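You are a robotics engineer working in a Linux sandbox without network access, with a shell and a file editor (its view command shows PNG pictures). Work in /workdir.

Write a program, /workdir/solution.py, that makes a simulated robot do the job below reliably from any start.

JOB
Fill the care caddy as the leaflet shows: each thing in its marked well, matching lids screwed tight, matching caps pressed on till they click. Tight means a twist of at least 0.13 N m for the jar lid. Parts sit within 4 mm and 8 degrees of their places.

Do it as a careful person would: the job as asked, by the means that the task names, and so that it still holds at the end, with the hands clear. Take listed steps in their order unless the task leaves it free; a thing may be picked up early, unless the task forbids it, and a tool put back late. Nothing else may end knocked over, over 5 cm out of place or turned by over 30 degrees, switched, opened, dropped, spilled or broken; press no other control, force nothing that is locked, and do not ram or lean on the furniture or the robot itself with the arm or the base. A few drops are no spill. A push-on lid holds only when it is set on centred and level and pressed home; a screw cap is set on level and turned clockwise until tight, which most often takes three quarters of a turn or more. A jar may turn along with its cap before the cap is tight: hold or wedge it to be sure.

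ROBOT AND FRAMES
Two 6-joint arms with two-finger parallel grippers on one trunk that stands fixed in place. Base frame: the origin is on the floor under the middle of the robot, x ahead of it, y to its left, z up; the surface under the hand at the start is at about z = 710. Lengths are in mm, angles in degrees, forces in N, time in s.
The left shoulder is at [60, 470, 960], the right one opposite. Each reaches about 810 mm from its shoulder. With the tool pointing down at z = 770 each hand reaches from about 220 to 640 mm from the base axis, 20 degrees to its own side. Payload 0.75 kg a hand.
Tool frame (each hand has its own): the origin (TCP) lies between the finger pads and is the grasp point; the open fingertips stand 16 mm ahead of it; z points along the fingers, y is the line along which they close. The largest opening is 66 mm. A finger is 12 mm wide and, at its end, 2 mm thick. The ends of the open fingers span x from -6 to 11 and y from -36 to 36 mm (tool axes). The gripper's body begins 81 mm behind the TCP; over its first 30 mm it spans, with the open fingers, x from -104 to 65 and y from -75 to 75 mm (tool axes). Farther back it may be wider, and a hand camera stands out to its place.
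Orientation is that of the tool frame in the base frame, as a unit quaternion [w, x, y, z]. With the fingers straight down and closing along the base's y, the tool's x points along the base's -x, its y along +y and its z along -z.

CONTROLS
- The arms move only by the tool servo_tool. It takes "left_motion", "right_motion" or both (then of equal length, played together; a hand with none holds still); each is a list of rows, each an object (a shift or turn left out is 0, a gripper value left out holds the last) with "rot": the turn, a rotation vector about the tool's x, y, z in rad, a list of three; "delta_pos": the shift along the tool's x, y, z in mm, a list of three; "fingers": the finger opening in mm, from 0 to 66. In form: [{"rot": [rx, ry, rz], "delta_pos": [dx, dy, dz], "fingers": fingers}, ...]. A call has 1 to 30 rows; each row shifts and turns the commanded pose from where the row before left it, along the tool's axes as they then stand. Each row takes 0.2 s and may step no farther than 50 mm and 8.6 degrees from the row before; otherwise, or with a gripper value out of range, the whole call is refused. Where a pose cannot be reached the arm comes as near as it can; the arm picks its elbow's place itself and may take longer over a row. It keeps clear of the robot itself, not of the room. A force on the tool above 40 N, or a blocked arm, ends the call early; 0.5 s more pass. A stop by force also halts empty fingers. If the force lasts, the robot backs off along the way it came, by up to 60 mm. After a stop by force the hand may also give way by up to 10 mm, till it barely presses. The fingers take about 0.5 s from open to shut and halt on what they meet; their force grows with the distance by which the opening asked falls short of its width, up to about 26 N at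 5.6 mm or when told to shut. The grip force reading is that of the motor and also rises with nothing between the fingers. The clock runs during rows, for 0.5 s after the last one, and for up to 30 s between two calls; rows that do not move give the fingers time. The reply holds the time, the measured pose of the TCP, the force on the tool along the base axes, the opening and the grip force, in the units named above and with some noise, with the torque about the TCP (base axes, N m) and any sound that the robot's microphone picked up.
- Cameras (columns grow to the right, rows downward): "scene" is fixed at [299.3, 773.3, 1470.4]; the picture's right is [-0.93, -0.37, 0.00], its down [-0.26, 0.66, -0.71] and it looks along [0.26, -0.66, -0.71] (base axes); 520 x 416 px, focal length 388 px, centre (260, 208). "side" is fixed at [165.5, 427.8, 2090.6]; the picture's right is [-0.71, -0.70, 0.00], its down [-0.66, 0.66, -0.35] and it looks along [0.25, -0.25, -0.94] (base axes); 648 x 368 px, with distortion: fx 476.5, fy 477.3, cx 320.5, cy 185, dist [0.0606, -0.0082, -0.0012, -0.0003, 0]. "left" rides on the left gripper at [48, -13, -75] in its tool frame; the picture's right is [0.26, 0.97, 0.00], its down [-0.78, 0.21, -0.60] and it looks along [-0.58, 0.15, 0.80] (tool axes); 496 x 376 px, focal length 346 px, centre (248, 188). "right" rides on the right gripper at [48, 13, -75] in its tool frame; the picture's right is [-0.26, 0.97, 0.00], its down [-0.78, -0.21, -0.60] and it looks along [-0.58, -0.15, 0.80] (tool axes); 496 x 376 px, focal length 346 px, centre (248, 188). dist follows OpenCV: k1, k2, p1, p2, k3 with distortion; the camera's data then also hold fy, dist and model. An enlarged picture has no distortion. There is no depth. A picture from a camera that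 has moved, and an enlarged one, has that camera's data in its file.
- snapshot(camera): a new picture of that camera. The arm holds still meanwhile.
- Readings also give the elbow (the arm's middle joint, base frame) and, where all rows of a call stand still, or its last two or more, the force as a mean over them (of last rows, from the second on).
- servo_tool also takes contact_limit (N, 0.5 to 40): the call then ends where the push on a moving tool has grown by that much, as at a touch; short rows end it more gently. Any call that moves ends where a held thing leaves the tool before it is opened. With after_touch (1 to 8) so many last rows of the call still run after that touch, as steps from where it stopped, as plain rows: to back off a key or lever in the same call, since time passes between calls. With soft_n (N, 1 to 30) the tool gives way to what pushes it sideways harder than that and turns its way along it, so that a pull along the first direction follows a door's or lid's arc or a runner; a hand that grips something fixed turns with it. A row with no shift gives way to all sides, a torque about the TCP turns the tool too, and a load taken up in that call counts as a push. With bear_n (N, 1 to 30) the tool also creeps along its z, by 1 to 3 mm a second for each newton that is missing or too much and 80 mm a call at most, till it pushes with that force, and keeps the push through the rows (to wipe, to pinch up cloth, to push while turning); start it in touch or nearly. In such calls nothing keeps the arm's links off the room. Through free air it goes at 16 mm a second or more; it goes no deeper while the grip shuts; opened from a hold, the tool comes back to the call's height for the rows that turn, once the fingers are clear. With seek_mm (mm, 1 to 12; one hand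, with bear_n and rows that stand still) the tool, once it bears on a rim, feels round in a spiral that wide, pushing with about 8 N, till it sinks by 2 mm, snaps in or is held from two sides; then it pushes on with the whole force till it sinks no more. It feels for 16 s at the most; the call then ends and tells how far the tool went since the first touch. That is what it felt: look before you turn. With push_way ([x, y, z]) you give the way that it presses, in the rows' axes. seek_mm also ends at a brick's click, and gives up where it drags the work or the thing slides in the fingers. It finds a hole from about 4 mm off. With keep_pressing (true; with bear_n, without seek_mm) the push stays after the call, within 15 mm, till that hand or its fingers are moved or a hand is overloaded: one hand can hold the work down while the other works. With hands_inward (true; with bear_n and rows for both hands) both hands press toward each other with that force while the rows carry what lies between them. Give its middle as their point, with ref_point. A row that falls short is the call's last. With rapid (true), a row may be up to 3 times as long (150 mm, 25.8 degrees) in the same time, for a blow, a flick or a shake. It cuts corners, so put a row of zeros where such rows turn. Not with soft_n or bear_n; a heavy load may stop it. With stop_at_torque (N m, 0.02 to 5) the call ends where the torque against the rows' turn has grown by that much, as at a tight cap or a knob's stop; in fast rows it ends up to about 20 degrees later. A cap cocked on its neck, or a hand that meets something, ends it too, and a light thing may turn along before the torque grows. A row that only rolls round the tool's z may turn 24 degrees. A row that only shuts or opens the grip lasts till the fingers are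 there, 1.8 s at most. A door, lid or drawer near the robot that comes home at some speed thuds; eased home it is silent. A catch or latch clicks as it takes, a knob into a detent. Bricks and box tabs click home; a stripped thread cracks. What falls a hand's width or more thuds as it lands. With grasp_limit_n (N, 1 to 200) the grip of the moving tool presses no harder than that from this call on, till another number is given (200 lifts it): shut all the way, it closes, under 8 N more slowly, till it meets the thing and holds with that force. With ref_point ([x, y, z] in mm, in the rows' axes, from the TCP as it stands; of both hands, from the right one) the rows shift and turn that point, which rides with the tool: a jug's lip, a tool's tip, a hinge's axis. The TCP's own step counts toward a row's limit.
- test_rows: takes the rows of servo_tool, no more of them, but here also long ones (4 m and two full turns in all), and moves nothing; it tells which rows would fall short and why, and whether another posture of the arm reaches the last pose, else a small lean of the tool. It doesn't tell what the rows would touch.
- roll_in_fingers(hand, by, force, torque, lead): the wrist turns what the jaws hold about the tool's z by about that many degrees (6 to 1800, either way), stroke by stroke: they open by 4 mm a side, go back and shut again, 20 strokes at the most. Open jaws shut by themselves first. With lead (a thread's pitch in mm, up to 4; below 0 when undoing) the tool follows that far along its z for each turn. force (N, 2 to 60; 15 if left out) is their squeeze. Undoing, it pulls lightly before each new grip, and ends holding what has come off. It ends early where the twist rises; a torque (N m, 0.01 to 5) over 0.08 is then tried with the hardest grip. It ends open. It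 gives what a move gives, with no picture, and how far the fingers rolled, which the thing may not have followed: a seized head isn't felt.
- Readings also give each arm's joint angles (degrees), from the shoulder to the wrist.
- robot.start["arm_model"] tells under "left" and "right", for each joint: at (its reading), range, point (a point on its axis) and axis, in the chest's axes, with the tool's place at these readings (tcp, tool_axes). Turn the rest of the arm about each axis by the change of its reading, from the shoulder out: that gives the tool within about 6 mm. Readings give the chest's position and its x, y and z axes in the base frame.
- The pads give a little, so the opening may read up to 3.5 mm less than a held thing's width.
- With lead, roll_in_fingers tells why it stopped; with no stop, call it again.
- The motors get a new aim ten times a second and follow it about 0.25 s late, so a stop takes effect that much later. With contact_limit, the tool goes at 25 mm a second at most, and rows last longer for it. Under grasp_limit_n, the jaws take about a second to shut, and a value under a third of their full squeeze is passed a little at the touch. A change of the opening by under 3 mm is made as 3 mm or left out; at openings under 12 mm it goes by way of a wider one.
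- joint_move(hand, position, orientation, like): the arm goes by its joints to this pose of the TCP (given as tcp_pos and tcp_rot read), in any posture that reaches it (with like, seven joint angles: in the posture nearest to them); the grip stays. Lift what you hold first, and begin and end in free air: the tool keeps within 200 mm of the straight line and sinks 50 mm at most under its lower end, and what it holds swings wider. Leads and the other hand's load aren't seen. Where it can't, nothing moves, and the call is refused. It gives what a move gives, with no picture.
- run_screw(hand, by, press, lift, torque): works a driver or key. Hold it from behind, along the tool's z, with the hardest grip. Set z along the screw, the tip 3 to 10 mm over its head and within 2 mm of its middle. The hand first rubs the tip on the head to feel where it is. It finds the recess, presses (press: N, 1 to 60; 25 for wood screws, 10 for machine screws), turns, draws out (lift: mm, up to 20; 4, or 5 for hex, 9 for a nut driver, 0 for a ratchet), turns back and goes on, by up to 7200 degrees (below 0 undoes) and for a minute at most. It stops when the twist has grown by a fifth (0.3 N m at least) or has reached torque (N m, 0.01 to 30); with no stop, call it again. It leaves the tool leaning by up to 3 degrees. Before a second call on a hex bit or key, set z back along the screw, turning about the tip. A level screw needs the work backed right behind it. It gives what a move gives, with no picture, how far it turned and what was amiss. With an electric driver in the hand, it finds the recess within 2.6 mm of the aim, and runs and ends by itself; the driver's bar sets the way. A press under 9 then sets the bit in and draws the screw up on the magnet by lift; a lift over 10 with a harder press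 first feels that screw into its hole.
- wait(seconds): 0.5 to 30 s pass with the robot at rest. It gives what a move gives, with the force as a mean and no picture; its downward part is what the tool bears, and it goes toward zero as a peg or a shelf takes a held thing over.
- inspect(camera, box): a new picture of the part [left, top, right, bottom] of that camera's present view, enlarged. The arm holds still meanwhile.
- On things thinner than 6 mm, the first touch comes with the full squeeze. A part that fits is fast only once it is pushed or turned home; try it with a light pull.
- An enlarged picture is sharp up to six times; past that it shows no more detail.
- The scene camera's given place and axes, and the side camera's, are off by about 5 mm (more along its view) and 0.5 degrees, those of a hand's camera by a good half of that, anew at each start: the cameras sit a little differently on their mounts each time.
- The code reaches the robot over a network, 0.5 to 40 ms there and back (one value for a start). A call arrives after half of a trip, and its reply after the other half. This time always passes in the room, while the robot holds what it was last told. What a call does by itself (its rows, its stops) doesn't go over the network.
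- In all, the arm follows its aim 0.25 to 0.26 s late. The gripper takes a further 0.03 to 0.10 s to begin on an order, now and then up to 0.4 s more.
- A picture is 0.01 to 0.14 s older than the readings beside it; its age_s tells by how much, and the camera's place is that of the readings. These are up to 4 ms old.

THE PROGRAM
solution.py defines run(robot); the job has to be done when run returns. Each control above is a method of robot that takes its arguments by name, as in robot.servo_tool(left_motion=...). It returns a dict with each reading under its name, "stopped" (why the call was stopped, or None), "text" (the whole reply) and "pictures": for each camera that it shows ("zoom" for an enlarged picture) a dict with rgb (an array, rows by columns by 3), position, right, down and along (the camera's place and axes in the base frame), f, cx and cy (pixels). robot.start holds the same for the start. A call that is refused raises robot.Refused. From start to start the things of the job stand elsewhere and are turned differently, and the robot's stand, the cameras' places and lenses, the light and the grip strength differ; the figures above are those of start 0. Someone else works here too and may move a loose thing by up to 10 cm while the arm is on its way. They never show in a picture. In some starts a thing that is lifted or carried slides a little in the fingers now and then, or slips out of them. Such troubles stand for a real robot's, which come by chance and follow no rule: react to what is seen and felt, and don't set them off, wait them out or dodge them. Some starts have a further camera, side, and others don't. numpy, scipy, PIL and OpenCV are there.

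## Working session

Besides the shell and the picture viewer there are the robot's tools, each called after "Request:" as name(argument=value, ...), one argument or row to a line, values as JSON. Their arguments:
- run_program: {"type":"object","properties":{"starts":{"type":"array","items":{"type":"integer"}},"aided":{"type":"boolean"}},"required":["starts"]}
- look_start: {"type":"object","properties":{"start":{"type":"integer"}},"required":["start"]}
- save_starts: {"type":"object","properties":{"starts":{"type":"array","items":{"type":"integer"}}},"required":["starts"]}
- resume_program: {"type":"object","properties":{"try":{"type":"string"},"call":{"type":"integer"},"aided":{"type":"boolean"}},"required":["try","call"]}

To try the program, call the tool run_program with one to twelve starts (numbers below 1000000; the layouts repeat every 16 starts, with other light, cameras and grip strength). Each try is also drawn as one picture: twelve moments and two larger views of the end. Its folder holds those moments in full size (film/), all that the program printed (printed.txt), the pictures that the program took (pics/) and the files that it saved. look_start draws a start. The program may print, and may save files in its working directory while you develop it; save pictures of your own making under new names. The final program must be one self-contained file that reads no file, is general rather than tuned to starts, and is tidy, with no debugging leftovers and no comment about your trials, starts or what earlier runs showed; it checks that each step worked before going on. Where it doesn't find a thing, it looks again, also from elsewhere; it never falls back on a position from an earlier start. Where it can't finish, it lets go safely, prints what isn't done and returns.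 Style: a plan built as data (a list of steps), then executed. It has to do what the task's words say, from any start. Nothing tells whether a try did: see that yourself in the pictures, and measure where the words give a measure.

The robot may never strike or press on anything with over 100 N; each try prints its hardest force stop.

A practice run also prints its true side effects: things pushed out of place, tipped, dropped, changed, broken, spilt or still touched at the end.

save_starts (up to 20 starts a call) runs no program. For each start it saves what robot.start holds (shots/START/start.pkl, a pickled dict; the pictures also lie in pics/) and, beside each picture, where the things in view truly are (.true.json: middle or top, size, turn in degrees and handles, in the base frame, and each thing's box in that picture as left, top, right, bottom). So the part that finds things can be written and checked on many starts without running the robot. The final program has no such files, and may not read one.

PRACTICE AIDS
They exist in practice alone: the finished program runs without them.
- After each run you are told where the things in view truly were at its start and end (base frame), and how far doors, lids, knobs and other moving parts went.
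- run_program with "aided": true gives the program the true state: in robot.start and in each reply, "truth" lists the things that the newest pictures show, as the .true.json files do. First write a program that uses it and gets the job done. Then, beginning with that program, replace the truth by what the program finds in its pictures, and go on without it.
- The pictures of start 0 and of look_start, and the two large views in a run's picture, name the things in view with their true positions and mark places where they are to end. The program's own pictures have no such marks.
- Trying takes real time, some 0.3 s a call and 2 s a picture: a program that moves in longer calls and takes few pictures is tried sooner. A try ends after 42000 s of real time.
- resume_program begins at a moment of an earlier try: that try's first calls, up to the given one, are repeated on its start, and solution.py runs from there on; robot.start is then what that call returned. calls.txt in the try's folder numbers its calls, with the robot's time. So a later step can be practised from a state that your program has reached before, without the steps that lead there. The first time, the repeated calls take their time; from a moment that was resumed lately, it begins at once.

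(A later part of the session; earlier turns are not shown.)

```bash
cd /workdir && cat src/3_arm.py
```

```text
# ---------------------------------------------------------------- the arms

UPPER_ARM, FOREARM, HAND = np.array([59.55, 0.0, 300.0]), 300.0, 199.75
JOINT_LOW = np.array([-170.0, -100.0, 18.0, -150.0, 8.0, -170.0])
JOINT_HIGH = np.array([170.0, 68.5, 170.0, 150.0, 122.0, 170.0])
JOINT_PLAY = np.array([0.16, 0.75, 0.28, 0.13, 0.08, 0.32])   # a moving joint trails its command by this
JOINT_FINE = np.array([0.04, 0.25, 0.12, 0.15, 0.15, 0.25])   # errors too small to be worth correcting
OPEN = 66.0


class Arm:
    """One arm: its calibrated kinematics, and moves that allow for the friction in its joints."""

    def __init__(self, robot, side):
        self.robot, self.side = robot, side
        self.sign = -1 if side == "left" else 1
        self.shoulder = np.array([60.0, -470.0 * self.sign, 960.0])
        self.errors = np.zeros(15)   # base shift, joint offsets, camera shift and turn
        self.gain = np.ones(3)   # evens out the camera's brightness and colour cast
        self.lag = np.zeros(6)
        self.load, self.grip = None, None   # the part held, and its pose in the tool frame
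        self.hop, self.origin = None, None   # its errand, and the tool's pose when it was taken up
        self.clicked = False
        self.read(robot.start)
        picture = robot.start["pictures"][side]
        self.given_mount = inverse(self.reading) @ camera_pose(picture)

    # Kinematics

    def chain(self, q):
        """Ideal tool pose, and a point on and the direction of each joint's axis."""
        s = self.sign
        R1 = rot_z(s * q[0])
        R2 = R1 @ rot_y(q[1])
        R3 = R2 @ rot_y(q[2])
        R4 = R3 @ rot_z(s * q[3])
        R5 = R4 @ rot_y(q[4])
        elbow = self.shoulder + R2 @ UPPER_ARM
        wrist = elbow + FOREARM * R3[:, 2]
        T = pose(wrist + HAND * R5[:, 2], R5 @ rot_z(s * q[5]))
        points = np.array([self.shoulder, self.shoulder, elbow, wrist, wrist, wrist])
        return T, points, np.array([s * UP, R1[:, 1], R1[:, 1], s * R3[:, 2], R4[:, 1], s * R5[:, 2]])

    def jacobian(self, q):
        """Shift (mm) and turn (rad) of the tool in base axes for each degree of each joint."""
        T, points, axes = self.chain(q)
        return np.r_[np.cross(axes, T[:3, 3] - points).T, axes.T] * math.radians(1)

    def tool_at(self, q):
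        return shifted(self.chain(q + self.errors[3:9])[0], self.errors[:3])

    def joints_for(self, T):
        """The joint readings at which the tool truly has each pose, and how far they keep from their limits."""
        R = T[..., :3, :3]
        x, y, z = np.moveaxis(T[..., :3, 3] - HAND * R[..., 2] - self.shoulder - self.errors[:3], -1, 0)
        upper, crank = norm(UPPER_ARM), math.atan2(UPPER_ARM[0], UPPER_ARM[2])
        bend = np.arccos(np.clip((x * x + y * y + z * z - upper ** 2 - FOREARM ** 2) / (2 * upper * FOREARM), -1, 1))
        waist = np.arctan2(y, x)
        lift = np.arctan2(np.hypot(x, y), z) - crank - np.arctan2(FOREARM * np.sin(bend), upper + FOREARM * np.cos(bend))
        cw, sw, cp, sp = np.cos(waist), np.sin(waist), np.cos(lift + bend + crank), np.sin(lift + bend + crank)
        forearm = np.array([[cw * cp, sw * cp, -sp], [-sw, cw, 0 * cw], [cw * sp, sw * sp, cp]])
        W = np.moveaxis(forearm, (0, 1), (-2, -1)) @ R
        q = np.stack([self.sign * waist, lift, bend + crank, self.sign * np.arctan2(W[..., 1, 2], W[..., 0, 2]),
                      np.arccos(np.clip(W[..., 2, 2], -1, 1)), self.sign * np.arctan2(W[..., 2, 1], -W[..., 2, 0])], -1)
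        q = np.degrees(q) - self.errors[3:9]
        return q, np.minimum(q - JOINT_LOW, JOINT_HIGH - q).min(-1)

    def solve(self, T, slack=0.0):
        q, room = self.joints_for(T)
        return q if room > slack else None

    def reach(self, T):
        q = self.solve(T, -4)
        if q is None:
            raise Trouble(f"the {self.side} arm cannot reach there")
        return q

    def raised(self, q, rise, back=0):
        """Joint readings with the tool higher by rise, and drawn back as far as its reach demands."""
        T = self.tool_at(q)
        inward = unit((self.shoulder - T[:3, 3]) * [1, 1, 0])
        options = (self.solve(shifted(T, rise * UP + way * inward)) for way in range(back, 200, 8))
        return next((high for high in options if high is not None), q)

    @property
    def tool(self):
        return self.tool_at(self.q)

    @property
    def mount(self):
        return nudged(self.given_mount, self.errors[9:])

    @property
    def has_lost_load(self):
        return self.load is not None and self.width < 6

    # Readings

    def read(self, reply):
        """Take in a reply; the tool's pose is read more finely than the joints and refines them."""
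        key = self.side + "_"
        q = np.delete(reply[key + "joint angles"], 2)
        R = Rotation.from_quat(np.roll(reply[key + "tcp_rot"], -1)).as_matrix()
        self.reading = pose(reply[key + "tcp_pos"], R)
        T = self.chain(q)[0]
        weight = np.array([1, 1, 1, 80, 80, 80.0])
        J = self.jacobian(q) * weight[:, None]
        miss = np.r_[self.reading[:3, 3] - T[:3, 3], rot_vector(R @ T[:3, :3].T)] * weight
        self.q = q + np.linalg.solve(J.T @ J + 3 * np.eye(6), J.T @ miss)
        self.width = reply[key + "width"]
        self.squeeze = reply[key + "finger_force"]
        self.force = np.array(reply.get(key + "mean force", reply[key + "ft_force"]))
        self.moment = np.array(reply[key + "moment"])
        self.stopped = reply.get("stopped")
        self.clicked |= any(sound in str(reply.get("heard")) for sound in ("click", "snap"))
        self.reply = reply  #dbg

    # Moves

    def play(self, commands, fingers=None, **options):
        """Lead the commanded joints through these values, a row or more each; the fingers move halfway."""
        rows, ends = [], []
        for before, after in zip([self.q + self.lag, *commands], commands):
            step = step_between(self.chain(before)[0], self.chain(after)[0])
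            marks = np.linspace(before, after, 2 + int(max(norm(step[:3]) / 40, math.degrees(norm(step[3:])) / 7.5)))
            for A, B in zip(marks, marks[1:]):
                step = step_between(self.chain(A)[0], self.chain(B)[0])
                rows.append({"delta_pos": step[:3].tolist(), "rot": step[3:].tolist()})
                ends.append(B)
        if fingers is not None:
            rows[(len(rows) - 1) // 2]["fingers"] = float(np.clip(fingers, 0, OPEN))
        for first in range(0, len(rows), 30):
            try:
                self.read(self.robot.servo_tool(**{self.side + "_motion": rows[first:first + 30]}, **options))
            except self.robot.Refused as refusal:
                raise Trouble(f"a move was refused: {refusal}") from refusal
            if self.stopped:
                self.lag = np.zeros(6)
                return False
            self.lag = ends[first:first + 30][-1] - self.q
        return True

    def forget_lag(self):
        """In free air no joint trails its command by more than its play."""
        self.lag = np.clip(self.lag, -JOINT_PLAY, JOINT_PLAY)

    def follow(self, route, fingers=None, free=True, **options):
        """Go through the joint readings of the route; each command leads its joint by the play."""
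        commands, lag, anchor, start = [], self.lag, self.q, self.q
        for q in route:
            going = np.abs(q - anchor) > JOINT_FINE
            lag = np.where(going, np.sign(q - anchor) * JOINT_PLAY, lag)
            anchor = np.where(going, q, anchor)
            commands.append(q + lag)
        arrived = self.play(commands, fingers, **options)
        if arrived and free:
            self.lag = np.where(np.abs(self.q - start) > 4 * JOINT_FINE, lag, self.lag)
            self.forget_lag()
        return arrived

    def paced(self, route, pace):
        """Rows along a route of joint readings: at most pace mm each, easing in and out."""
        route = np.array([self.q, *route])
        tools = [self.chain(q)[0] for q in route]
        steps = np.array([step_between(A, B) for A, B in zip(tools, tools[1:])])
        cost = np.maximum.reduce([norm(steps[:, :3]) / pace, np.degrees(norm(steps[:, 3:])) / 5.5,
                                  np.abs(np.diff(route, axis=0)).max(1) / 7]) + 1e-6
        total = cost.sum()
        count = math.ceil(total) + (2 if total > 2 else 0)
        speed = np.minimum(1, np.minimum(np.arange(1, count + 1), np.arange(count, 0, -1)) / 3)
        marks = np.cumsum(speed) / speed.sum() * total
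        return [np.array([np.interp(m, np.r_[0, np.cumsum(cost)], route[:, j]) for j in range(6)]) for m in marks]

    def line(self, poses):
        """Joint readings along the straight ways from here through the poses."""
        route = []
        for A, B in zip([self.tool, *poses], poses):
            step = step_between(A, B)
            count = 1 + int(norm(step[:3]) / 12 + math.degrees(norm(step[3:])) / 6)
            route += [self.reach(blend(A, B, k / count)) for k in range(1, count + 1)]
        return route

    def go(self, route, pace=28.0, **options):
        if not self.follow(self.paced(route, pace), **options):
            raise Trouble(f"the {self.side} arm was stopped: {self.stopped}")

    def slide(self, poses, pace=12.0, **options):
        self.go(self.line(poses), pace, **options)

    def lift(self, height):
        self.go([self.raised(self.q, rise) for rise in np.linspace(0, height, 5)[1:]], 12)

    def miss(self, T, point):
        """How far a point of the tool lies from where pose T would put it."""
        return apply(self.tool, point) - apply(T, point)

    def steer(self, T, point, down):
        """One short step down, which also brings the tool's point over its place in T, and its axes in line.

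        The shoulder sticks when it turns back, so on the way down the other joints make up for it.
        """
        J, tool = self.jacobian(self.q + self.errors[3:9]), self.tool
        J[:3] += np.cross(J[3:].T, tool[:3, :3] @ point).T
        wish = np.r_[-np.clip(self.miss(T, point)[:2], -4, 4), -down, rot_vector(T[:3, :3] @ tool[:3, :3].T)]
        weighted = J.T * np.repeat([1, 75 ** 2], 3)
        for shoulder in (0.7, 1e6):
            step = np.linalg.solve(weighted @ J + np.diag([0.1, shoulder, 0.7, 0.1, 0.1, 0.1]), weighted @ wish)
            if step[1] >= 0 or down < 0:
                break
        if not self.play([self.q + self.lag + step]):
            raise Trouble(f"the {self.side} arm was stopped: {self.stopped}")

    def sink(self, T, point, floor, push=3.5):
        """Come down toward pose T step by step; returns whether the tool came to bear on something above the floor."""
        idle = np.clip(self.force[2], 2.0, 5.0)
        for _ in range(25):
            height = self.miss(T, point)[2]
            if height < floor + 1:
                break
            self.steer(T, point, min(4, height - floor + 1))
            log('      sink', self.miss(T, point), self.force[2], idle)  #dbg
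            if self.force[2] > idle + push:
                return True
        return False

    def press(self, T, point, floor, limit):
        """Push down, keeping the point over its place, till it clicks, sinks to the floor or meets the limit."""
        for _ in range(40):
            if self.clicked or self.force[2] > limit or self.miss(T, point)[2] < floor:
                break
            self.steer(T, point, 3)
            log('      press', self.miss(T, point), self.force, self.clicked)  #dbg

    def ease(self):
        """Stop pushing, so that the hand does not jump when it lets go."""
        self.play([self.q + self.lag / 2, self.q])

    def set_fingers(self, width, **options):
        self.play([self.q + self.lag] * 2, width, **options)

    def rest(self, seconds=0.5):
        before = self.q + self.lag
        self.read(self.robot.wait(seconds=seconds))
        self.lag = before - self.q


def camera_pose(picture):
    U, _, Vt = np.linalg.svd(np.c_[picture["right"], picture["down"], picture["along"]])
    return pose(picture["position"], U @ Vt)


def finger_corners(width, side, margin=0.0):
    """Corners of one finger and of its carriage, in the tool frame."""
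    sections = [(16, -1.5, 9, 2), (0, -8, 13.5, 9), (-20, -16, 18, 19), (-36, -22, 27, 25), (-50, -27, 29, 27),
                (-60, -24, 22, 27), (-73, -24, 22, 27)]
    return np.array([(x, side * (width / 2 + y), z + (margin if z == 16 else 0))
                     for z, low, high, thick in sections
                     for x in (low - margin, high + margin)
                     for y in ((16 - z) * 0.06 - margin, thick + margin)])


def box_points(x, y, z, step=18.0):
    axes = [np.linspace(low, high, 2 + int((high - low) / step)) for low, high in (x, y, z)]
    return np.array(list(product(*axes)))


BODY = np.concatenate([box_points((-27, 24), (-79, 79), (-104, -69)),      # rail
                       box_points((-112, -51), (-29, 29), (-139, -86)),    # spare camera
                       box_points((39, 71), (-27, 27), (-98, -66)),        # hand camera
                       box_points((-38, 38), (-38, 38), (-200, -135), 40)])


def hand_points(width):
    """Points all over the gripper, in the tool frame."""
    corners = np.concatenate([finger_corners(width, side).reshape(-1, 2, 2, 3) for side in (-1, 1)], 2)
    sections = np.concatenate([corners, (corners[1:] + corners[:-1]) / 2])
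    return np.r_[sections.reshape(-1, 3), sections.mean(1).reshape(-1, 3), BODY]
```

```bash
cd /workdir && cat src/5_world.py
```

```text
# ---------------------------------------------------------------- what stands where

COMPASS = np.array([rot_z(45 * k)[:2, 0] for k in range(8)]).T


class Thing:
    """A part of the kit; T is its pose, or None while that is not known."""

    def __init__(self, name, part):
        self.name = name
        self.shape, self.colour, self.well, self.host = part
        self.T = None
        self.near = np.array([450, 70, MAT])   # where to look first when it is lost
        self.placed = self.done = False   # at its goal; and also screwed, pressed or pushed home
        self.sought = True   # no search for it is due
        self.turned = 0   # how far a lid has been screwed on

    @property
    def middle(self):
        return apply(self.T, self.shape.middle)

    @property
    def tilt_doubt(self):
        """How well its tilt is known: one that rests flat has an axis upright, or lies on its round side."""
        rise = np.abs(self.T[2, :3])
        return 0.3 if rise.max() > 0.9995 or (self.shape.round and rise[2] < 0.03) else 2.0

    def lose(self):
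        self.near = self.near if self.T is None else self.middle
        self.T, self.placed, self.done, self.sought = None, False, False, False

    def paint(self, name):
        return self.colour if name == "own" else name


class World:
    """The mat, the caddy and the parts, and how they are found in pictures."""

    def __init__(self, calibration):
        self.calibration = calibration
        self.things = {name: Thing(name, part) for name, part in PARTS.items()}
        self.mat = None

    @property
    def caddy(self):
        return shifted(self.calibration.caddy, (MAT - CADDY_TOP) * UP)

    def solids(self, but=()):
        """Shape and pose of the caddy and of each part whose place is known."""
        known = [(t.shape, t.T) for t in self.things.values() if t.T is not None and t not in but]
        return known if CADDY in but else known + [(CADDY, self.caddy)]

    def furniture(self):
        return [(shape, self.mat @ T) for shape, T in FURNITURE] + [PLATFORM]

    def filled(self, things):
        """Shape and pose of the caddy and of these parts at their goals."""
        return [(CADDY, self.caddy), *((thing.shape, self.goal(thing)) for thing in things)]

    def loose(self):
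        """The parts that are known to stand about."""
        return [thing for thing in self.things.values() if thing.T is not None and not thing.placed]

    def goal(self, thing):
        if thing.host:
            return self.goal(self.things[thing.host]) @ pose(SEAT[thing.shape] * UP)
        return self.calibration.caddy @ pose([*thing.well, -WELL_DEPTH])

    def track_caddy(self, view):
        """Update the caddy's place from a view, allowing that it was nudged; what is in it moves along."""
        calibration, doubt = self.calibration, self.calibration.P.copy()
        for shift, turn in ((0, 0), (3, 0.8), (25, 6)):
            calibration.loosen(shift, turn)
            seen = calibration.update(view, lambda points: self.hidden(view, points, [CADDY]))
            if seen is not False:
                break
        if not seen:
            calibration.P = doubt
        log('   caddy', seen, shift, calibration.last, calibration.place)  #dbg
        for thing in self.things.values():
            if thing.placed:
                thing.T = self.goal(thing)
        return seen

    def level(self, points):
        """The height of the top that lies under each point."""
        on_mat = (np.abs(apply(inverse(self.mat), points)[..., :2]) < MAT_HALF).all(-1)
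        on_caddy = (np.abs(apply(inverse(self.caddy), points)[..., :2]) < CADDY.half[:2]).all(-1)
        return np.where(on_caddy, CADDY_TOP, np.where(on_mat, MAT, TABLE))

    def hidden(self, view, points, but=(), margin=1.0):
        """Which points the eye cannot see for other things."""
        covered = np.zeros(len(points), bool)
        way = unit(view.eye - points)
        for shape, T in self.solids(but):
            to = apply(T, shape.middle) - points
            along = np.maximum(np.sum(to * way, 1), 0)
            near = ~covered & (norm(to - along[:, None] * way) < norm(shape.half))
            if near.any():
                back = inverse(T)
                covered[near] = shape.hides(apply(back, points[near]), apply(back, view.eye),
                                            -0.3 if shape is CADDY else margin)
        return covered

    def find_mat(self, views):
        best = (0.0, None)
        for turn in np.arange(-2, 2.1, 0.5):
            T, half = pose([500, 50, MAT], rot_z(turn)), np.array([300, 640])
            seen = [view.from_above(view.clear * 255, T, 0.5, half) > 250 for view in views]
            blue = sum(s * (view.from_above(view.likeness("mat"), T, 0.5, half) - 110.0) for view, s in zip(views, seen))
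            votes = np.float32(blue / np.maximum(sum(seen), 1))
            _, score, _, at = cv2.minMaxLoc(cv2.matchTemplate(votes, np.ones(np.int32(MAT_HALF[::-1]), np.float32), cv2.TM_CCORR))
            if score > best[0]:
                corner = np.array([2 * at[0] - 1 - half[0], half[1] - 2 * at[1] + 1])
                best = (score, T @ pose([*corner + MAT_HALF * [1, -1], 0]))
        if best[1] is None:
            raise Trouble("the mat was not found")
        self.mat = best[1]

    # Fitting a part's shape to pictures

    def outline(self, thing, T, view):
        """The points of the part's outline that this view shows, with their pixels and normals there."""
        shape = thing.shape
        seen = shape.outline(apply(inverse(T), view.eye))
        points = apply(T, shape.edge_points[seen])
        shown = view.sees(points)
        shown[shown] = ~self.hidden(view, points[shown], [thing])
        seen = seen[shown]
        return (shape.edge_points[seen], shape.edge_lengths[seen],
                *view.across(points[shown], shape.edge_ways[seen] @ T[:3, :3].T))

    def scores(self, thing, T, views, shifts=np.zeros((1, 3))):
        """How well edges and colours bear out the part at pose T, for each shift of it."""
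        shape, middle = thing.shape, apply(T, thing.shape.middle)
        edge, colour, length, area = np.zeros(len(shifts)), np.zeros(len(shifts)), 0.0, 0.0
        for view in views:
            moves = (view.project(middle + shifts) - view.project(middle))[:, None]
            _, lengths, pixels, normals = self.outline(thing, T, view)
            doubled = np.c_[normals[:, 0] ** 2 - normals[:, 1] ** 2, 2 * normals[:, 0] * normals[:, 1]]
            outward = normals * np.sign(np.sum((pixels - view.project(middle)) * normals, 1))[:, None]
            sides = lengths[:, None] * np.maximum(outward @ COMPASS, 0) ** 4
            along = np.sum(sample(view.grain, pixels + moves)[..., :2] * doubled, 2) / 1000 @ sides / (sides.sum(0) + 0.1)
            worth = np.minimum(sides.sum(0), 10)
            edge += np.sqrt(np.maximum(along, 0)) @ worth
            length += worth.sum()
            eye = apply(inverse(T), view.eye)
            weight = np.sum(unit(eye - shape.skin) * shape.normals[shape.skin_faces], 1)
            skin = apply(T, shape.skin)
            shown = (weight > 0.2) & (shape.skin_paints != "any") & view.sees(skin)
            shown[shown] = ~shape.hides(shape.skin[shown], eye) & ~self.hidden(view, skin[shown], [thing])
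            weight *= np.where(shape.skin_paints == "own", 1, 0.4)
            for paint in set(shape.skin_paints[shown]):
                these = shown & (shape.skin_paints == paint)
                likeness = view.likeness(thing.paint(paint))
                colour += sample(likeness, view.project(skin[these]) + moves) @ weight[these] / 255
            area += weight[shown].sum()
        return (edge / (length + 3)) ** 2, colour / (area + 5)

    def fit(self, thing, T, views, prior, reaches=(4, 2.5, 1.5)):
        """Pull the part's outline onto the edges in the views; prior tells how firmly T holds."""
        start = T
        for reach in reaches:
            marks = []
            for view in views:
                points, lengths, pixels, normals = self.outline(thing, T, view)
                if len(points) > 3:
                    scale = view.f / norm(apply(T, thing.shape.middle) - view.eye)
                    offsets, strength = edge_offsets(view, pixels, normals, max(reach * scale, 2))
                    trust = lengths / 12 * strength / (strength + 0.02) / (0.1 + (0.6 / scale) ** 2)
                    marks.append((view, points, normals, pixels + offsets[:, None] * normals, scale, trust))
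            for _ in range(3):
                H, pull = prior.copy(), -prior @ step_between(start, T)
                for view, points, normals, found, scale, trust in marks:
                    miss = np.sum((found - view.project(apply(T, points))) * normals, 1) / scale
                    weight = trust / (1 + (2.5 * miss / reach) ** 2) ** 2
                    J = view.slopes(T, points, normals) / scale
                    H += J.T @ (J * weight[:, None])
                    pull += J.T @ (weight * miss)
                T = nudged(T, np.linalg.solve(H, pull))
        return T

    def fit_resting(self, thing, T, views, shift, turn):
        """Fit a part within these shifts and turns from T; a brush is turned so that its bristles are the rough half."""
        T = self.fit(thing, T, views, firmness(T, shift, turn, pivot=thing.shape.middle))
        if thing.shape is BRUSH and self.roughness(thing, T, views, 10) < self.roughness(thing, T, views, 30) - 0.1:
            T = T @ pose(BRUSH.height * UP, rot_x(180))
            T = self.fit(thing, T, views, firmness(T, shift, turn, pivot=BRUSH.middle))
        return T

    def roughness(self, thing, T, views, height):
        """How rough the sides of a part look about that height, from 0 to 1."""
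        shape, total, area = thing.shape, 1.0, 2.0
        normals, skin = shape.normals[shape.skin_faces], apply(T, shape.skin)
        band = (np.abs(normals[:, 2]) < 0.1) & (np.abs(shape.skin[:, 2] - height) < 6.5)
        for view in views:
            weight = np.sum(unit(apply(inverse(T), view.eye) - shape.skin) * normals, 1)
            shown = band & (weight > 0.25) & view.sees(skin)
            shown[shown] = ~self.hidden(view, skin[shown], [thing])
            total += sample(view.grain, view.project(skin[shown]))[:, 2] / 1000 @ weight[shown]
            area += weight[shown].sum()
        return total / area

    def resting(self, shape, R, place):
        """The poses in which a part may rest with its middle over the place: flat, or tipped over the mat's edge."""
        place = np.r_[place[:2], MAT]
        flat, here = shape.lying(R, place, max(self.level(place), MAT)), apply(inverse(self.mat), place)
        beyond = np.abs(here[:2]) - MAT_HALF
        k = np.argmax(beyond)
        if beyond[k] < -4 or self.level(place) == CADDY_TOP:
            return [flat]
        out, corners = self.mat[:3, k] * np.sign(here[k]), apply(flat, shape.corners)
        foot = (corners[corners[:, 2] < MAT + 2] - place) @ out + beyond[k]
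        poses = [flat] if beyond[k] < 4 else []
        if foot.min() < 3 and foot.max() > 10:
            tip, rise = 0.0, apply(flat, shape.middle)[2] - MAT
            for _ in range(4):
                tip = math.atan2(MAT - TABLE, max(foot.max() * math.cos(tip) - rise * math.sin(tip), 0.8 * np.ptp(foot) / 2))
            poses.append(shape.lying(rot(np.cross(UP, out) * tip) @ R, place, TABLE))
        if foot.min() > -3 or not poses:
            poses.append(shape.lying(R, place, TABLE))
        return poses

    def settle(self, thing, R, place, views):
        """The best score and pose of a part that rests near the place with about these axes."""
        best = (0.0, None)
        for T in self.resting(thing.shape, R, place):
            tipped = angle_between(T[2, :3], R[2]) > 1
            T = self.fit_resting(thing, T, views, [8, 8, 0.7], [2 if tipped else 0.2] * 2 + [12])
            score = self.score(thing, T, views)
            if score > best[0]:
                best = (score, T)
        return best

    def seeds(self, thing, paint, views, height, around, radius, levels):
        """Free places over tops of these levels where the paint stands out at that height in most views, and how much."""
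        T, half = pose([*around[:2], height]), np.broadcast_to(radius, 2)
        rows, columns = np.indices(half[::-1])
        places = apply(T, np.stack([2 * columns - half[0], half[1] - 2 * rows, 0 * rows], -1))
        votes, voters = 0.0, 0.2
        for view in views:
            steep = 1 / (1 + ((places[0, :, 0] - view.eye[0]) ** 2 + (places[:, :1, 1] - view.eye[1]) ** 2)
                         / (view.eye[2] - height) ** 2) ** 2
            weight = np.float32(steep) * (view.from_above(view.clear * 255, T, 0.5, half) > 250)
            votes = votes + weight * view.from_above(cv2.multiply(view.likeness(paint), view.standout, scale=1 / 255), T, 0.5, half)
            voters = voters + weight
        free = self.in_reach(places) & np.isin(self.level(places), levels)
        for shape, S in self.solids([thing, CADDY]) + self.furniture()[1:]:
            middle = apply(S, shape.middle)
            near = norm((places - middle)[..., :2]) < norm(shape.half)
            free[near] &= shape.distance(apply(inverse(S), places[near] + UP * (middle[2] - height))) > 2
        votes = cv2.GaussianBlur(np.float32(votes / voters * free), (0, 0), 0.3 * thing.shape.half[:2].mean())
        peaks = free & (votes == cv2.dilate(votes, np.ones((13, 13)))) & (votes > max(10, 0.3 * votes.max()))
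        return best_first(zip(votes[peaks], places[peaks]))[:14 if paint in ("black", "dull") else 4]

    def in_reach(self, places):
        x, y, _ = np.moveaxis(apply(inverse(self.mat), places), -1, 0)
        return (x < MAT_HALF[0] + 45) & (np.abs(y) < MAT_HALF[1] + 150) & (places[..., 0] > 180)

    def guesses(self, thing, poses, views, shifts, rate=lambda edge, colour: (edge + 0.05) * colour):
        """The score of each pose at its best shift, and that shifted pose; the best come first."""
        scores = [rate(*self.scores(thing, T, views, shifts)) for T in poses]
        return best_first((score.max(), shifted(T, shifts[score.argmax()])) for score, T in zip(scores, poses))

    def search(self, thing, views, around, radius, way, on_caddy=False):
        """The best score and pose of the part within the radius, lying in this way."""
        shape, (rest, period), guesses = thing.shape, way, []
        turns = [rot_z(yaw) @ rest for yaw in range(0, max(period, 1), 15)]
        shifts = lattice(max(15, 0.9 * shape.half[0]), 1.2 + shape.half[0] / 30, [0])
        for paint, patch in shape.patches.items():
            height = apply(shape.lying(rest, (0, 0), CADDY_TOP if on_caddy else MAT - 2), patch)[2]
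            levels = [CADDY_TOP] if on_caddy else [TABLE, MAT]
            for _, seed in self.seeds(thing, thing.paint(paint), views, height, around, radius, levels):
                poses = [shape.lying(R, seed + R @ (shape.middle - patch), self.level(seed)) for R in turns]
                guesses += self.guesses(thing, poses, self.best_views(views, seed, 3), shifts)[:3]
        middles = [(T[:3, :3], apply(T, shape.middle)) for _, T in best_first(guesses)[:5]]
        return best_first([(0.0, None), *(self.settle(thing, R, at, self.best_views(views, at, 6)) for R, at in middles)])[0]

    def search_leaning(self, thing, views, around, radius):
        """The best score and pose of a part that may lean on something or stick in a well."""
        shape, patch, guesses, fits = thing.shape, thing.shape.patches["own"], [], [(0.0, None)]
        turns = [rot_z(way) @ rot_x(tilt) @ rot_z(spin) for tilt in range(0, 181, 20)
                 for way in np.linspace(0, 360, 1 + int(17.5 * math.sin(math.radians(tilt))), endpoint=False)
                 for spin in np.arange(0, max(shape.period, 1), 22.5)]
        seeds = best_first(seed for height in range(726, 800, 12) for seed in self.seeds(
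            thing, thing.colour, views, height, around, radius, [TABLE, MAT, CADDY_TOP]))
        for _ in range(3):
            if seeds:
                seed = seeds[0][1]
                poses = [pose(seed - R @ patch, R) for R in turns]
                guesses += self.guesses(thing, poses, self.best_views(views, seed, 3), lattice(18, 3.6, range(-18, 19, 6)))[:6]
                seeds = [(votes, place) for votes, place in seeds if norm(place - seed) > 30]
        for _, T in best_first(guesses)[:10]:
            near = self.best_views(views, apply(T, shape.middle), 6)
            for reaches in ((6, 4, 2.5), (4, 2.5, 1.5)):
                T = self.fit(thing, T, near, firmness(T, [8] * 3, [12] * 3, pivot=shape.middle), reaches)
            corners = apply(T, shape.corners)
            if TABLE - 3 < corners[:, 2].min() < self.level(corners).max() + 25:
                fits.append((self.score(thing, T, near), T))
        return best_first(fits)[0]

    def refit(self, thing, view):
        """The pose of a resting part in a close view, which may show it some way off."""
        T, shape = thing.T, thing.shape
        T = self.fit_resting(thing, T, [view], [4, 4, 1], [thing.tilt_doubt] * 2 + [5])
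        way = max(shape.rests(), key=lambda way: way[0][2] @ T[2, :3] if not shape.round else -abs(way[0][2, 2] - T[2, 2]))
        score, other = self.search(thing, [view], thing.middle, 50, way, self.level(thing.middle) == CADDY_TOP)
        return other if score > 1.15 * self.score(thing, T, [view]) + 0.02 else T

    def fit_held(self, thing, T, view, shift, swing):
        """The pose of a held part, within that shift and that swing about the pads from T."""
        prior = firmness(T, [shift, 1, shift], [1.5, swing, 1.5], view.tool[:3, :3], apply(inverse(T) @ view.tool, PAD))
        return self.fit(thing, T, [view], prior, (3, 2, 1.2, 0.8))

    def search_held(self, thing, T, view):
        """The pose of a held part, which may have slid or swung far between the pads."""
        axes, pad = view.tool[:3, :3], apply(view.tool, PAD)
        shifts = np.array([(x, 0, z) for x in np.arange(-6, 6.1, 1.5) for z in (-1.5, 0, 1.5)]) @ axes.T
        down = unit(axes[2, 1] * axes[:, 1] - UP)
        poses = [shifted(pose(pad, rot(axes[:, 1] * math.radians(swing))) @ pose(-pad) @ T, slid * down)
                 for swing in range(-36, 37, 6) for slid in np.arange(-4.5, 0.8 * norm(thing.shape.half), 4.5)]
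        guesses = self.guesses(thing, poses, [view], shifts, likely)
        fits = [self.fit_held(thing, T, view, 2, 2), *(self.fit_held(thing, S, view, 3, 4) for _, S in guesses[:3])]
        worth = [self.shows(thing, S, [view]) for S in fits] * np.array([1.2, 1, 1, 1])
        log('   held', worth)  #dbg
        return fits[worth.argmax()]

    def score(self, thing, T, views):
        edge, colour = self.scores(thing, T, views)
        return edge[0] * colour[0]

    def shows(self, thing, T, views):
        """How well close views bear out the part at pose T."""
        edge, colour = self.scores(thing, T, views)
        self.last = (edge[0], colour[0])  #dbg
        return likely(edge[0], colour[0])

    def shows_in_place(self, thing, views):
        """How well the views bear out the part at its goal; a lid may still stand higher."""
        rise = THREAD_RISE / 2 * (thing.shape is LID)
        goal = shifted(self.goal(thing), rise * UP)
        T = self.fit(thing, goal, views, firmness(goal, [2, 2, 1.5 + rise], [2, 2, 2]))
        score = self.shows(thing, T, views)
        log('in place', thing.name, self.shows(thing, T, views), self.last, (T - self.goal(thing))[:3, 3], angle_between(T[:3, 2], UP))  #dbg
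        draw(self, thing, T, views[0], 'place')  #dbg
        if thing.shape is LID:
            score = 2 * (score - self.shows_open_jar(thing, views))
        return score * alike(T, goal, 4.5 + rise, 6)

    def shows_open_jar(self, lid, views):
        """How well the views bear out the lid's jar without it."""
        jar, T, lid.T = self.things[lid.host], lid.T, None
        score = self.shows(jar, self.goal(jar), views)
        log('   open jar', score)  #dbg
        lid.T = T
        return score

    @staticmethod
    def best_views(views, point, count):
        """The views that show most of the space around the point, the nearer the better."""
        cloud = point + 20 * np.r_[np.eye(3), -np.eye(3)]
        worth = [view.sees(cloud).mean() ** 3 * unit(view.eye - point)[2] / norm(view.eye - point) for view in views]
        return [views[k] for k in np.argsort(worth)[::-1][:count] if worth[k] > 0.25 * max(worth)]


def best_first(scored):
    return sorted(scored, key=lambda pair: -pair[0])


def lattice(radius, step, heights):
    """Evenly spaced shifts within a radius, at these heights."""
    steps = step * np.arange(-(radius // step), radius // step + 1)
    return np.array([(x, y, z) for x, y, z in product(steps, steps, heights) if math.hypot(x, y) <= radius])


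def likely(edge, colour):
    """The score in a close view, where glare, shade and exposure may change a colour beyond recognition."""
    return edge * (0.35 + 0.65 * colour)


def firmness(T, shift, turn, axes=np.eye(3), pivot=np.zeros(3)):
    """Weights that hold pose T within these shifts (mm) of its pivot and turns (degrees) about the axes."""
    own = np.kron(np.eye(2), axes.T @ T[:3, :3])
    own[:3, 3:] = own[:3, :3] @ np.cross(np.eye(3), pivot).T
    return own.T @ np.diag(1 / np.r_[shift, np.radians(turn)] ** 2) @ own
```

```bash
cd /workdir && cat src/8_job.py
```

```text
# ---------------------------------------------------------------- handling the parts

# The offsets that are tried, in turn, where a part does not go in.
AIMS = [np.zeros(3)] * 3 + [rot_z(135 * k) @ [1.5 + k / 7, 0, 0] for k in range(8)]


class Handler(Scout):
    """Takes parts up, carries them and puts them down."""

    def approach(self, thing, aside):
        """Bring a hand before the part, till what it sees there bears out the grasp; returns the hop."""
        for _ in range(6):
            if self.caddy_lost:
                self.find_caddy()
            planner = Planner(self.world, self.arms, thing)
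            hop = planner.hop_aside() if aside else planner.next_hop()
            if hop is None and aside:
                break
            if hop is None:
                self.set_aside(self.hindrance(thing))
                continue
            arm, tool = hop.arm, thing.T @ hop.spin @ hop.grasp.tool
            log('hop', thing.name, arm.side, 'lean', lean_of(tool), 'open', hop.opening, None if hop.stop is None else hop.stop[:3, 3], planner.total)  #dbg
            self.take_turn(arm)
            self.travel(arm, arm.reach(tool @ LOOK), hop.opening)
            self.confirm(thing, self.look(arm))
            if alike(tool, thing.T @ hop.spin @ hop.grasp.tool, 5, 6):
                return hop
        raise Trouble(f"no hand can take the {thing.name}")

    def hindrance(self, thing):
        """The neighbour that keeps the hands from the part or its goal, and can itself be moved."""
        world, places = self.world, np.array([thing.middle, self.world.goal(thing)[:3, 3]])
        gaps = {other: norm((places - other.middle)[:, :2]).min() for other in world.loose() if other is not thing}
        near = [other for other in sorted(gaps, key=gaps.get)[:4]
                if gaps[other] < 150 and Planner(world, self.arms, other).hop_aside()]
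        if not near:
            raise Trouble("no hand can take it there")
        return next((other for other in near
                     if Planner(world, self.arms, thing, world.solids([thing, other])).next_hop()), near[0])

    @staticmethod
    def go_round(arm, tool):
        """From before a grasp, go in; returns whether the fingers got there without bearing on anything."""
        for start, allowed in ((60, 2.8), (28, 3.5), (28, 5.0)):
            arm.slide([tool @ pose(-start * UP), tool @ pose(-14 * UP)])
            for k, back in enumerate((9, 5, 2, 0, 0, 0)):
                if arm.force[2] > 12:
                    return False
                if k > 3 and norm(arm.miss(tool, PAD)) < 2.2:
                    break
                aim = tool @ pose(-back * UP)
                arm.steer(aim, PAD, arm.miss(aim, PAD)[2])
                log('      in', arm.miss(aim, PAD), arm.force[2])  #dbg
            log('at grasp', arm.miss(tool, PAD), arm.force[2])  #dbg
            if norm(arm.miss(tool, PAD)) < allowed:
                return True
        return False

    def close_on(self, arm, tool, width, opening):
        """From before a grasp, go in and shut the fingers on something of that width."""
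        if not self.go_round(arm, tool):
            self.let_go(arm, opening)
            raise Trouble("the fingers did not get round it")
        arm.set_fingers(0)
        arm.rest()
        log('closed', arm.width, width, arm.squeeze, arm.miss(tool, PAD))  #dbg
        if not -4.5 < arm.width - width < 0.5:
            self.let_go(arm, opening)
            raise Trouble("the fingers missed it")

    def pick(self, thing, aside=False):
        """Take the part up; returns the arm that holds it."""
        hop = self.approach(thing, aside)
        arm, T = hop.arm, thing.T @ hop.spin
        self.close_on(arm, T @ hop.grasp.tool, hop.grasp.width, hop.opening)
        view, grip = self.look(arm), inverse(arm.tool) @ T
        grip[1, 3] = inverse(hop.grasp.tool)[1, 3]   # the fingers centre it
        thing.T = self.world.fit_held(thing, view.tool @ grip, view, 2, thing.tilt_doubt)
        arm.load, arm.grip, arm.hop, arm.origin = thing, inverse(view.tool) @ thing.T, hop, view.tool
        log('grip', self.world.shows(thing, thing.T, [view]), 'foot', (arm.grip - grip)[:3, 3], 'turn', np.degrees(rot_vector(arm.grip[:3, :3] @ grip[:3, :3].T)), 'w', arm.width)  #dbg
        draw(self.world, thing, thing.T, view, 'grip')  #dbg
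        arm.lift(40)
        if arm.width < hop.grasp.width - 6:
            self.check_grip(arm)
        return arm

    def check_grip(self, arm):
        """Look at how the part sits in the hand, and at the caddy."""
        view, thing = self.look(arm), arm.load
        if arm.has_lost_load:
            raise Trouble("it has slipped out")
        thing.T = self.world.search_held(thing, thing.T, view)
        grip = inverse(view.tool) @ thing.T  #dbg
        log('grip', self.world.shows(thing, thing.T, [view]), 'foot', (grip - arm.grip)[:3, 3], 'turn', np.degrees(rot_vector(grip[:3, :3] @ arm.grip[:3, :3].T)), 'w', arm.width)  #dbg
        draw(self.world, thing, thing.T, view, 'grip')  #dbg
        arm.grip = inverse(view.tool) @ thing.T
        self.watch_caddy(view)

    @staticmethod
    def let_go(arm, opening):
        arm.ease()
        if arm.load:
            arm.load.T, arm.load = arm.tool @ arm.grip, None
        arm.set_fingers(opening)
        arm.forget_lag()
        arm.slide([arm.tool @ BACK, arm.tool @ LOOK])

    def carry(self, arm, give_up=False):
        """Bring the held part over its goal or, if the grasp does not serve for that, over a free spot.

        Returns the pose in which it is to be set down, and whether that is its goal.
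        """
        thing, (_, grasp, _, _, stop) = arm.load, arm.hop
        for _ in range(4):
            if self.caddy_lost:
                self.find_caddy()
            planner = Planner(self.world, self.arms, thing)
            if not alike(grasp.tool, inverse(arm.grip), 3.5, 4):
                grasp = grasp._replace(tool=inverse(arm.grip))
            if give_up or np.isinf(planner.aimed(arm, grasp, stop)[0]):
                stop = planner.best_stop(arm, grasp)
            spin = planner.aimed(arm, grasp, stop)[1]
            if thing.shape is LID and stop is None:
                spin = next((pose(R=rot_z(-angle)) for angle in planner.stroke(arm, grasp)), spin)
            aim, grip = (self.world.goal(thing) if stop is None else stop) @ spin, arm.grip
            self.take_turn(arm)
            self.travel(arm, arm.reach(shifted(aim @ grasp.tool, 45 * UP)))
            self.calibration.loosen(0.4, 0.1)
            self.check_grip(arm)
            if not self.caddy_lost and alike(grip, arm.grip, 4, 4):
                return (self.world.goal(thing) if stop is None else stop) @ spin, stop is None
        raise Trouble("it keeps shifting in the fingers")

    def set_down(self, arm, T):
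        thing, tool = arm.load, T @ inverse(arm.grip)
        arm.slide([shifted(tool, 14 * UP)])
        arm.sink(tool, apply(arm.grip, thing.shape.middle), -10, 2.5)
        trace('set down', arm, T)  #dbg
        self.let_go(arm, arm.hop.grasp.width + 14)
        thing.T = shifted(T, (thing.middle - apply(T, thing.shape.middle)) * [1, 1, 0])
        self.confirm(thing, self.look(arm))

    def set_aside(self, thing):
        arm = self.pick(thing, aside=True)
        self.set_down(arm, self.carry(arm)[0])

    def put(self, thing, rim, home):
        """Take the part to its goal, by way of free spots where need be; returns the arm and the tool's due pose."""
        for _ in range(7):
            arm = self.pick(thing)
            T, arrived = self.carry(arm)
            if arrived:
                tool = self.lower(arm, inverse(self.world.goal(thing)) @ T, rim, home)
                arm.load, thing.placed, thing.T = None, True, self.world.goal(thing)
                return arm, tool
            self.set_down(arm, T)
        raise Trouble("it did not get there")

    def lower(self, arm, spin, rim, home):
        """Lower the held part past a rim at that height over its goal, till it rests no higher than home."""
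        for offset in AIMS:
            T = self.world.goal(arm.load) @ spin  #dbg
            tool, foot = shifted(self.world.goal(arm.load) @ spin, offset) @ inverse(arm.grip), arm.grip[:3, 3]
            arm.slide([shifted(tool, (rim + 14) * UP)])
            for push in (3.5, 3.0):
                if arm.sink(tool, foot, -8, push) and arm.miss(tool, foot)[2] > home:
                    arm.steer(tool, foot, 0)
                if arm.miss(tool, foot)[2] <= home:
                    trace('lowered', arm, T)  #dbg
                    return tool
            trace('stuck', arm, T)  #dbg
            arm.ease()
            arm.slide([shifted(tool, (rim + 22) * UP)])
            self.calibration.loosen(1.5, 0.4)
            self.check_grip(arm)
            if self.caddy_lost or angle_between(arm.load.T[:3, 2], UP) > 6:
                break
        raise Trouble("it does not go in")

    def release(self, arm, thing):
        """Let the part go at its goal and see that it sits there."""
        self.let_go(arm, arm.width + 9)
        self.calibration.loosen(1.5, 0.4)
        self.confirm_in_place(thing, self.look(arm))

    def push_home(self, thing, limit):
        """Press on the top of a part at its goal with the fingertips; returns how far over its goal it ends."""
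        arm, tool, tip = Planner(self.world, self.arms, thing).best_push()
        self.take_turn(arm)
        self.travel(arm, arm.reach(shifted(tool, 30 * UP)), 8)
        arm.slide([shifted(tool, 16 * UP)])
        arm.sink(tool, tip, -8)
        arm.press(tool, tip, -7, limit)
        height = arm.miss(tool, tip)[2]
        log('pushed', thing.name, height, arm.force, arm.clicked)  #dbg
        arm.ease()
        arm.lift(40)
        return height

    def recover(self):
        """After trouble: note what has been dropped, get the hands out of the clutter and empty them."""
        for arm in self.arms:
            arm.rest()
            if arm.load:
                arm.load.T = arm.tool @ arm.grip
            if arm.has_lost_load:
                arm.load.lose()
                arm.load = None
            if arm.tool[2, 3] < 850:
                arm.ease()
                if not arm.load and arm.squeeze > 5:
                    arm.set_fingers(arm.width + 10)
                arm.lift(50)
        for arm in self.arms:
            if arm.load:
                try:
                    self.check_grip(arm)
                    self.set_down(arm, self.carry(arm, give_up=True)[0])
                except Trouble:
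                    if arm.load and not arm.has_lost_load:
                        self.put_back(arm)
                    raise

    def put_back(self, arm):
        """The last resort: return to where the part was taken up, come down till it bears, and let go."""
        thing = arm.load
        self.take_turn(arm)
        self.travel(arm, arm.reach(shifted(arm.origin, 45 * UP)))
        arm.sink(arm.origin, PAD, -2, 2.5)
        self.let_go(arm, arm.hop.opening)
        thing.lose()


# ---------------------------------------------------------------- the job

STIFF = 0.2               # growth of the twist at which a quick stroke ends, in N m
FIRM, TIGHT = 0.33, 0.5   # lasting and peak twist as read, of which about 0.15 N m is the arm's own friction
DRAW = np.array([-50.0, 0, 0])   # the way of the fingers when they draw the caddy; it follows by less


class Job(Handler):
    """The kinds of step, and the working through of a plan."""

    troubled = drawn = False

    def seat(self, thing):
        """Put a part into its well."""
        short = True
        if not thing.placed:
            arm, tool = self.put(thing, WELL_DEPTH, WELL_DEPTH / 2)
            short = arm.miss(tool, arm.grip[:3, 3])[2] > 3
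            self.release(arm, thing)
        if short and self.push_home(thing, 10) > 4:
            thing.placed = False
            raise Trouble("it is stuck in its well")

    def screw_on(self, lid):
        """Set a lid on its jar and turn it, stroke by stroke, till it has proved tight in several grips."""
        if not lid.placed:
            arm, _ = self.put(lid, THREAD_RISE + 3.5, THREAD_RISE)
            angles = Planner(self.world, self.arms, lid).stroke(arm, arm.hop.grasp)
            lid.turned = self.turn(arm, (arm.tool @ arm.grip)[:3, 3], max(5 * len(angles) - 5, 30), 3)[0]
            self.release(arm, lid)
        proofs = 0
        while lid.turned < 2 * THREAD_TURN:
            arm, grasp, angles = Planner(self.world, self.arms, lid).best_stroke()
            log('stroke', arm.side, lean_of(grasp.tool), np.ptp(angles))  #dbg
            grasp = pose(2.5 * UP, rot_z(-angles[0])) @ grasp.tool
            self.take_turn(arm)
            self.travel(arm, arm.reach(lid.T @ grasp @ LOOK), 50)
            self.confirm_in_place(lid, self.look(arm))
            self.close_on(arm, lid.T @ grasp, 38, 50)
            angle, tight = self.turn(arm, lid.T[:3, 3], np.ptp(angles), 0)
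            lid.turned += max(angle, 20 * (not tight), 5)
            self.release(arm, lid)
            proofs = (proofs * (angle < 40) + 1) * tight
            if proofs >= (2 if lid.turned > 0.9 * THREAD_TURN else 4):
                return
        lid.placed = False
        raise Trouble("its thread does not take")

    @staticmethod
    def turn(arm, axis, angle, drop):
        """Turn a gripped lid clockwise along its thread; returns how far it went and whether it is tight there."""
        start, twists = arm.tool, []

        def went():
            return (20 - heading((arm.tool[:3, :3] @ start[:3, :3].T)[:, 0])) % 360 - 20

        def route(step, last):
            tools = (pose(axis - (drop + THREAD_PITCH * part / 360) * UP, rot_z(-part)) @ pose(-axis) @ start
                     for part in np.arange(went() + step, last, step))
            return list(takewhile(lambda q: q is not None, (arm.solve(tool, -2) for tool in tools)))

        ahead = route(5, angle + 2)
        if not ahead or arm.follow(arm.paced(ahead, 8), free=False, stop_at_torque=STIFF):
            log('turned', went(), 'of', angle, 'M', arm.moment, 'F', arm.force, 'off', apply(arm.tool @ inverse(start), axis) - axis, arm.width)  #dbg
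            return went(), False
        if "left the tool" in arm.stopped:   # the pads have been slipping round it
            log('turned', max(went() - 90, 0), 'of', angle, 'TIGHT [0.0] slipping')  #dbg
            return max(went() - 90, 0), True
        if "torque" not in arm.stopped:
            raise Trouble(f"the {arm.side} arm was stopped: {arm.stopped}")
        log('   stiff at', went())  #dbg
        for q in route(1.5, angle + 8)[:12]:
            arm.follow([q], free=False)
            twists.append(arm.moment[2])
            if twists[-1] > TIGHT:
                break
        tight = max(twists, default=0) > TIGHT or sum(sorted(twists)[-4:]) / 4 > FIRM
        log('turned', went(), 'of', angle, 'TIGHT' if tight else 'SLACK', np.array(twists), 'F', arm.force, 'off', apply(arm.tool @ inverse(start), axis) - axis, arm.width)  #dbg
        return went(), tight

    def press_on(self, cap):
        """Set a cap on its bottle and press it till it clicks."""
        if not cap.placed:
            arm, tool = self.put(cap, 20, 4.5)
            arm.press(tool, arm.grip[:3, 3], -3, 16)
            self.release(arm, cap)
        for limit in (29, 34):
            if not self.clicked:
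                self.push_home(cap, limit)
        if not self.clicked:
            cap.placed = False
            raise Trouble("it did not click")

    @property
    def clicked(self):
        return any(arm.clicked for arm in self.arms)

    def make_room(self, plan):
        """Draw the caddy nearer if a well is hard to reach, and move out what the filled caddy would box in."""
        world = self.world
        things = [world.things[step.part] for step in plan]

        def later(thing):
            return Planner(world, self.arms, thing, world.filled(things[:things.index(thing)]))

        if not self.drawn and any(later(thing).placing.min() > 7 for thing in things):
            self.draw_caddy()
        for thing in world.loose():
            if later(thing).picking[0].min() > 6:
                self.set_aside(thing)

    def draw_caddy(self):
        """Clear the caddy's way, hook the shut fingers into an empty well and draw it toward the robot."""
        for thing in self.world.loose() * 2:
            corners = apply(inverse(shifted(self.world.caddy, DRAW)) @ thing.T, thing.shape.corners)
            if CADDY.distance(corners * [1, 1, 0] + CADDY.middle).min() < 10:
                self.set_aside(thing)
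        arm, tool = best_hook(self.world, self.arms, DRAW)
        self.take_turn(arm)
        self.travel(arm, arm.reach(shifted(tool, 45 * UP)), 0)
        arm.slide([shifted(tool, 22 * UP)])
        if arm.sink(tool, TIPS.mean(0), 0, 5):
            raise Trouble("the fingers did not enter the well")
        self.drawn = self.caddy_lost = True
        arm.slide([shifted(tool, DRAW)], 4)
        log('drawn', arm.miss(tool, TIPS.mean(0)), arm.force, self.calibration.place)  #dbg
        arm.slide([shifted(tool, 0.9 * DRAW), shifted(tool, 0.9 * DRAW + 45 * UP)])
        self.find_caddy()

    def review(self):
        """Look the caddy over from above; a part that is plainly not in its place counts as lost."""
        views = self.views_of(self.calibration.caddy[:3, 3], self.arms, (-25, 25))
        covered = {thing.host for thing in self.world.things.values() if thing.placed}
        for thing in self.world.things.values():
            if thing.placed and thing.name not in covered and self.world.shows_in_place(thing, views) < 0.12:
                thing.lose()

    def attempt(self, what, action, *arguments):
        """Try an action, and after trouble try again; returns whether it worked."""
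        for _ in range(6):
            try:
                if self.troubled:
                    self.recover()
                    self.troubled = False
                self.look_for_lost()
                action(*arguments)
                return True
            except Exception as trouble:   # whatever went wrong, the hands must still be made safe
                print(f"{what}: {trouble}")
                if not isinstance(trouble, Trouble): import traceback; log('TROUBLE', traceback.format_exc())  #dbg
                log('TROUBLE', what, trouble)  #dbg
                self.troubled = True
        return False

    def carry_out(self, step):
        def act():
            if thing.T is not None:
                step.action(self, thing)
                thing.done = True

        thing = self.world.things[step.part]
        if not thing.done and (not thing.host or self.world.things[thing.host].done):
            save(self, step.part)  #dbg
            thing.sought = False
            for arm in self.arms:
                arm.clicked = False
            self.attempt(step.part, act)

    def work(self, plan):
        self.attempt("making room", self.make_room, plan)
        for _ in range(2):
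            if self.undone:
                for step in plan:
                    self.carry_out(step)
                self.attempt("looking it over", self.review)

    @property
    def undone(self):
        return [name for name, thing in self.world.things.items() if not thing.done]


Step = namedtuple("Step", "action part")
PLAN = [
    *(Step(Job.seat, f"{colour} jar") for colour in ("purple", "teal", "yellow")),
    *(Step(Job.screw_on, f"{colour} lid") for colour in ("purple", "teal", "yellow")),
    *(Step(Job.seat, f"{kind} brush") for kind in ("soft", "medium", "stiff")),
    Step(Job.seat, "suede eraser"),
    *(Step(Job.seat, f"{colour} dauber") for colour in ("white", "black", "red", "blue")),
    *(Step(Job.seat, f"{kind} bottle") for kind in ("cleaner", "protector", "freshener")),
    *(Step(Job.press_on, f"{colour} cap") for colour in ("green", "orange", "pink")),
]


def run(robot):
    job = Job(robot)
    if job.attempt("taking stock", job.take_stock):
        job.work(PLAN)
    job.attempt("withdrawing", job.withdraw)
    print("Not done: " + ", ".join(job.undone) if job.undone else "The caddy is filled.")
```

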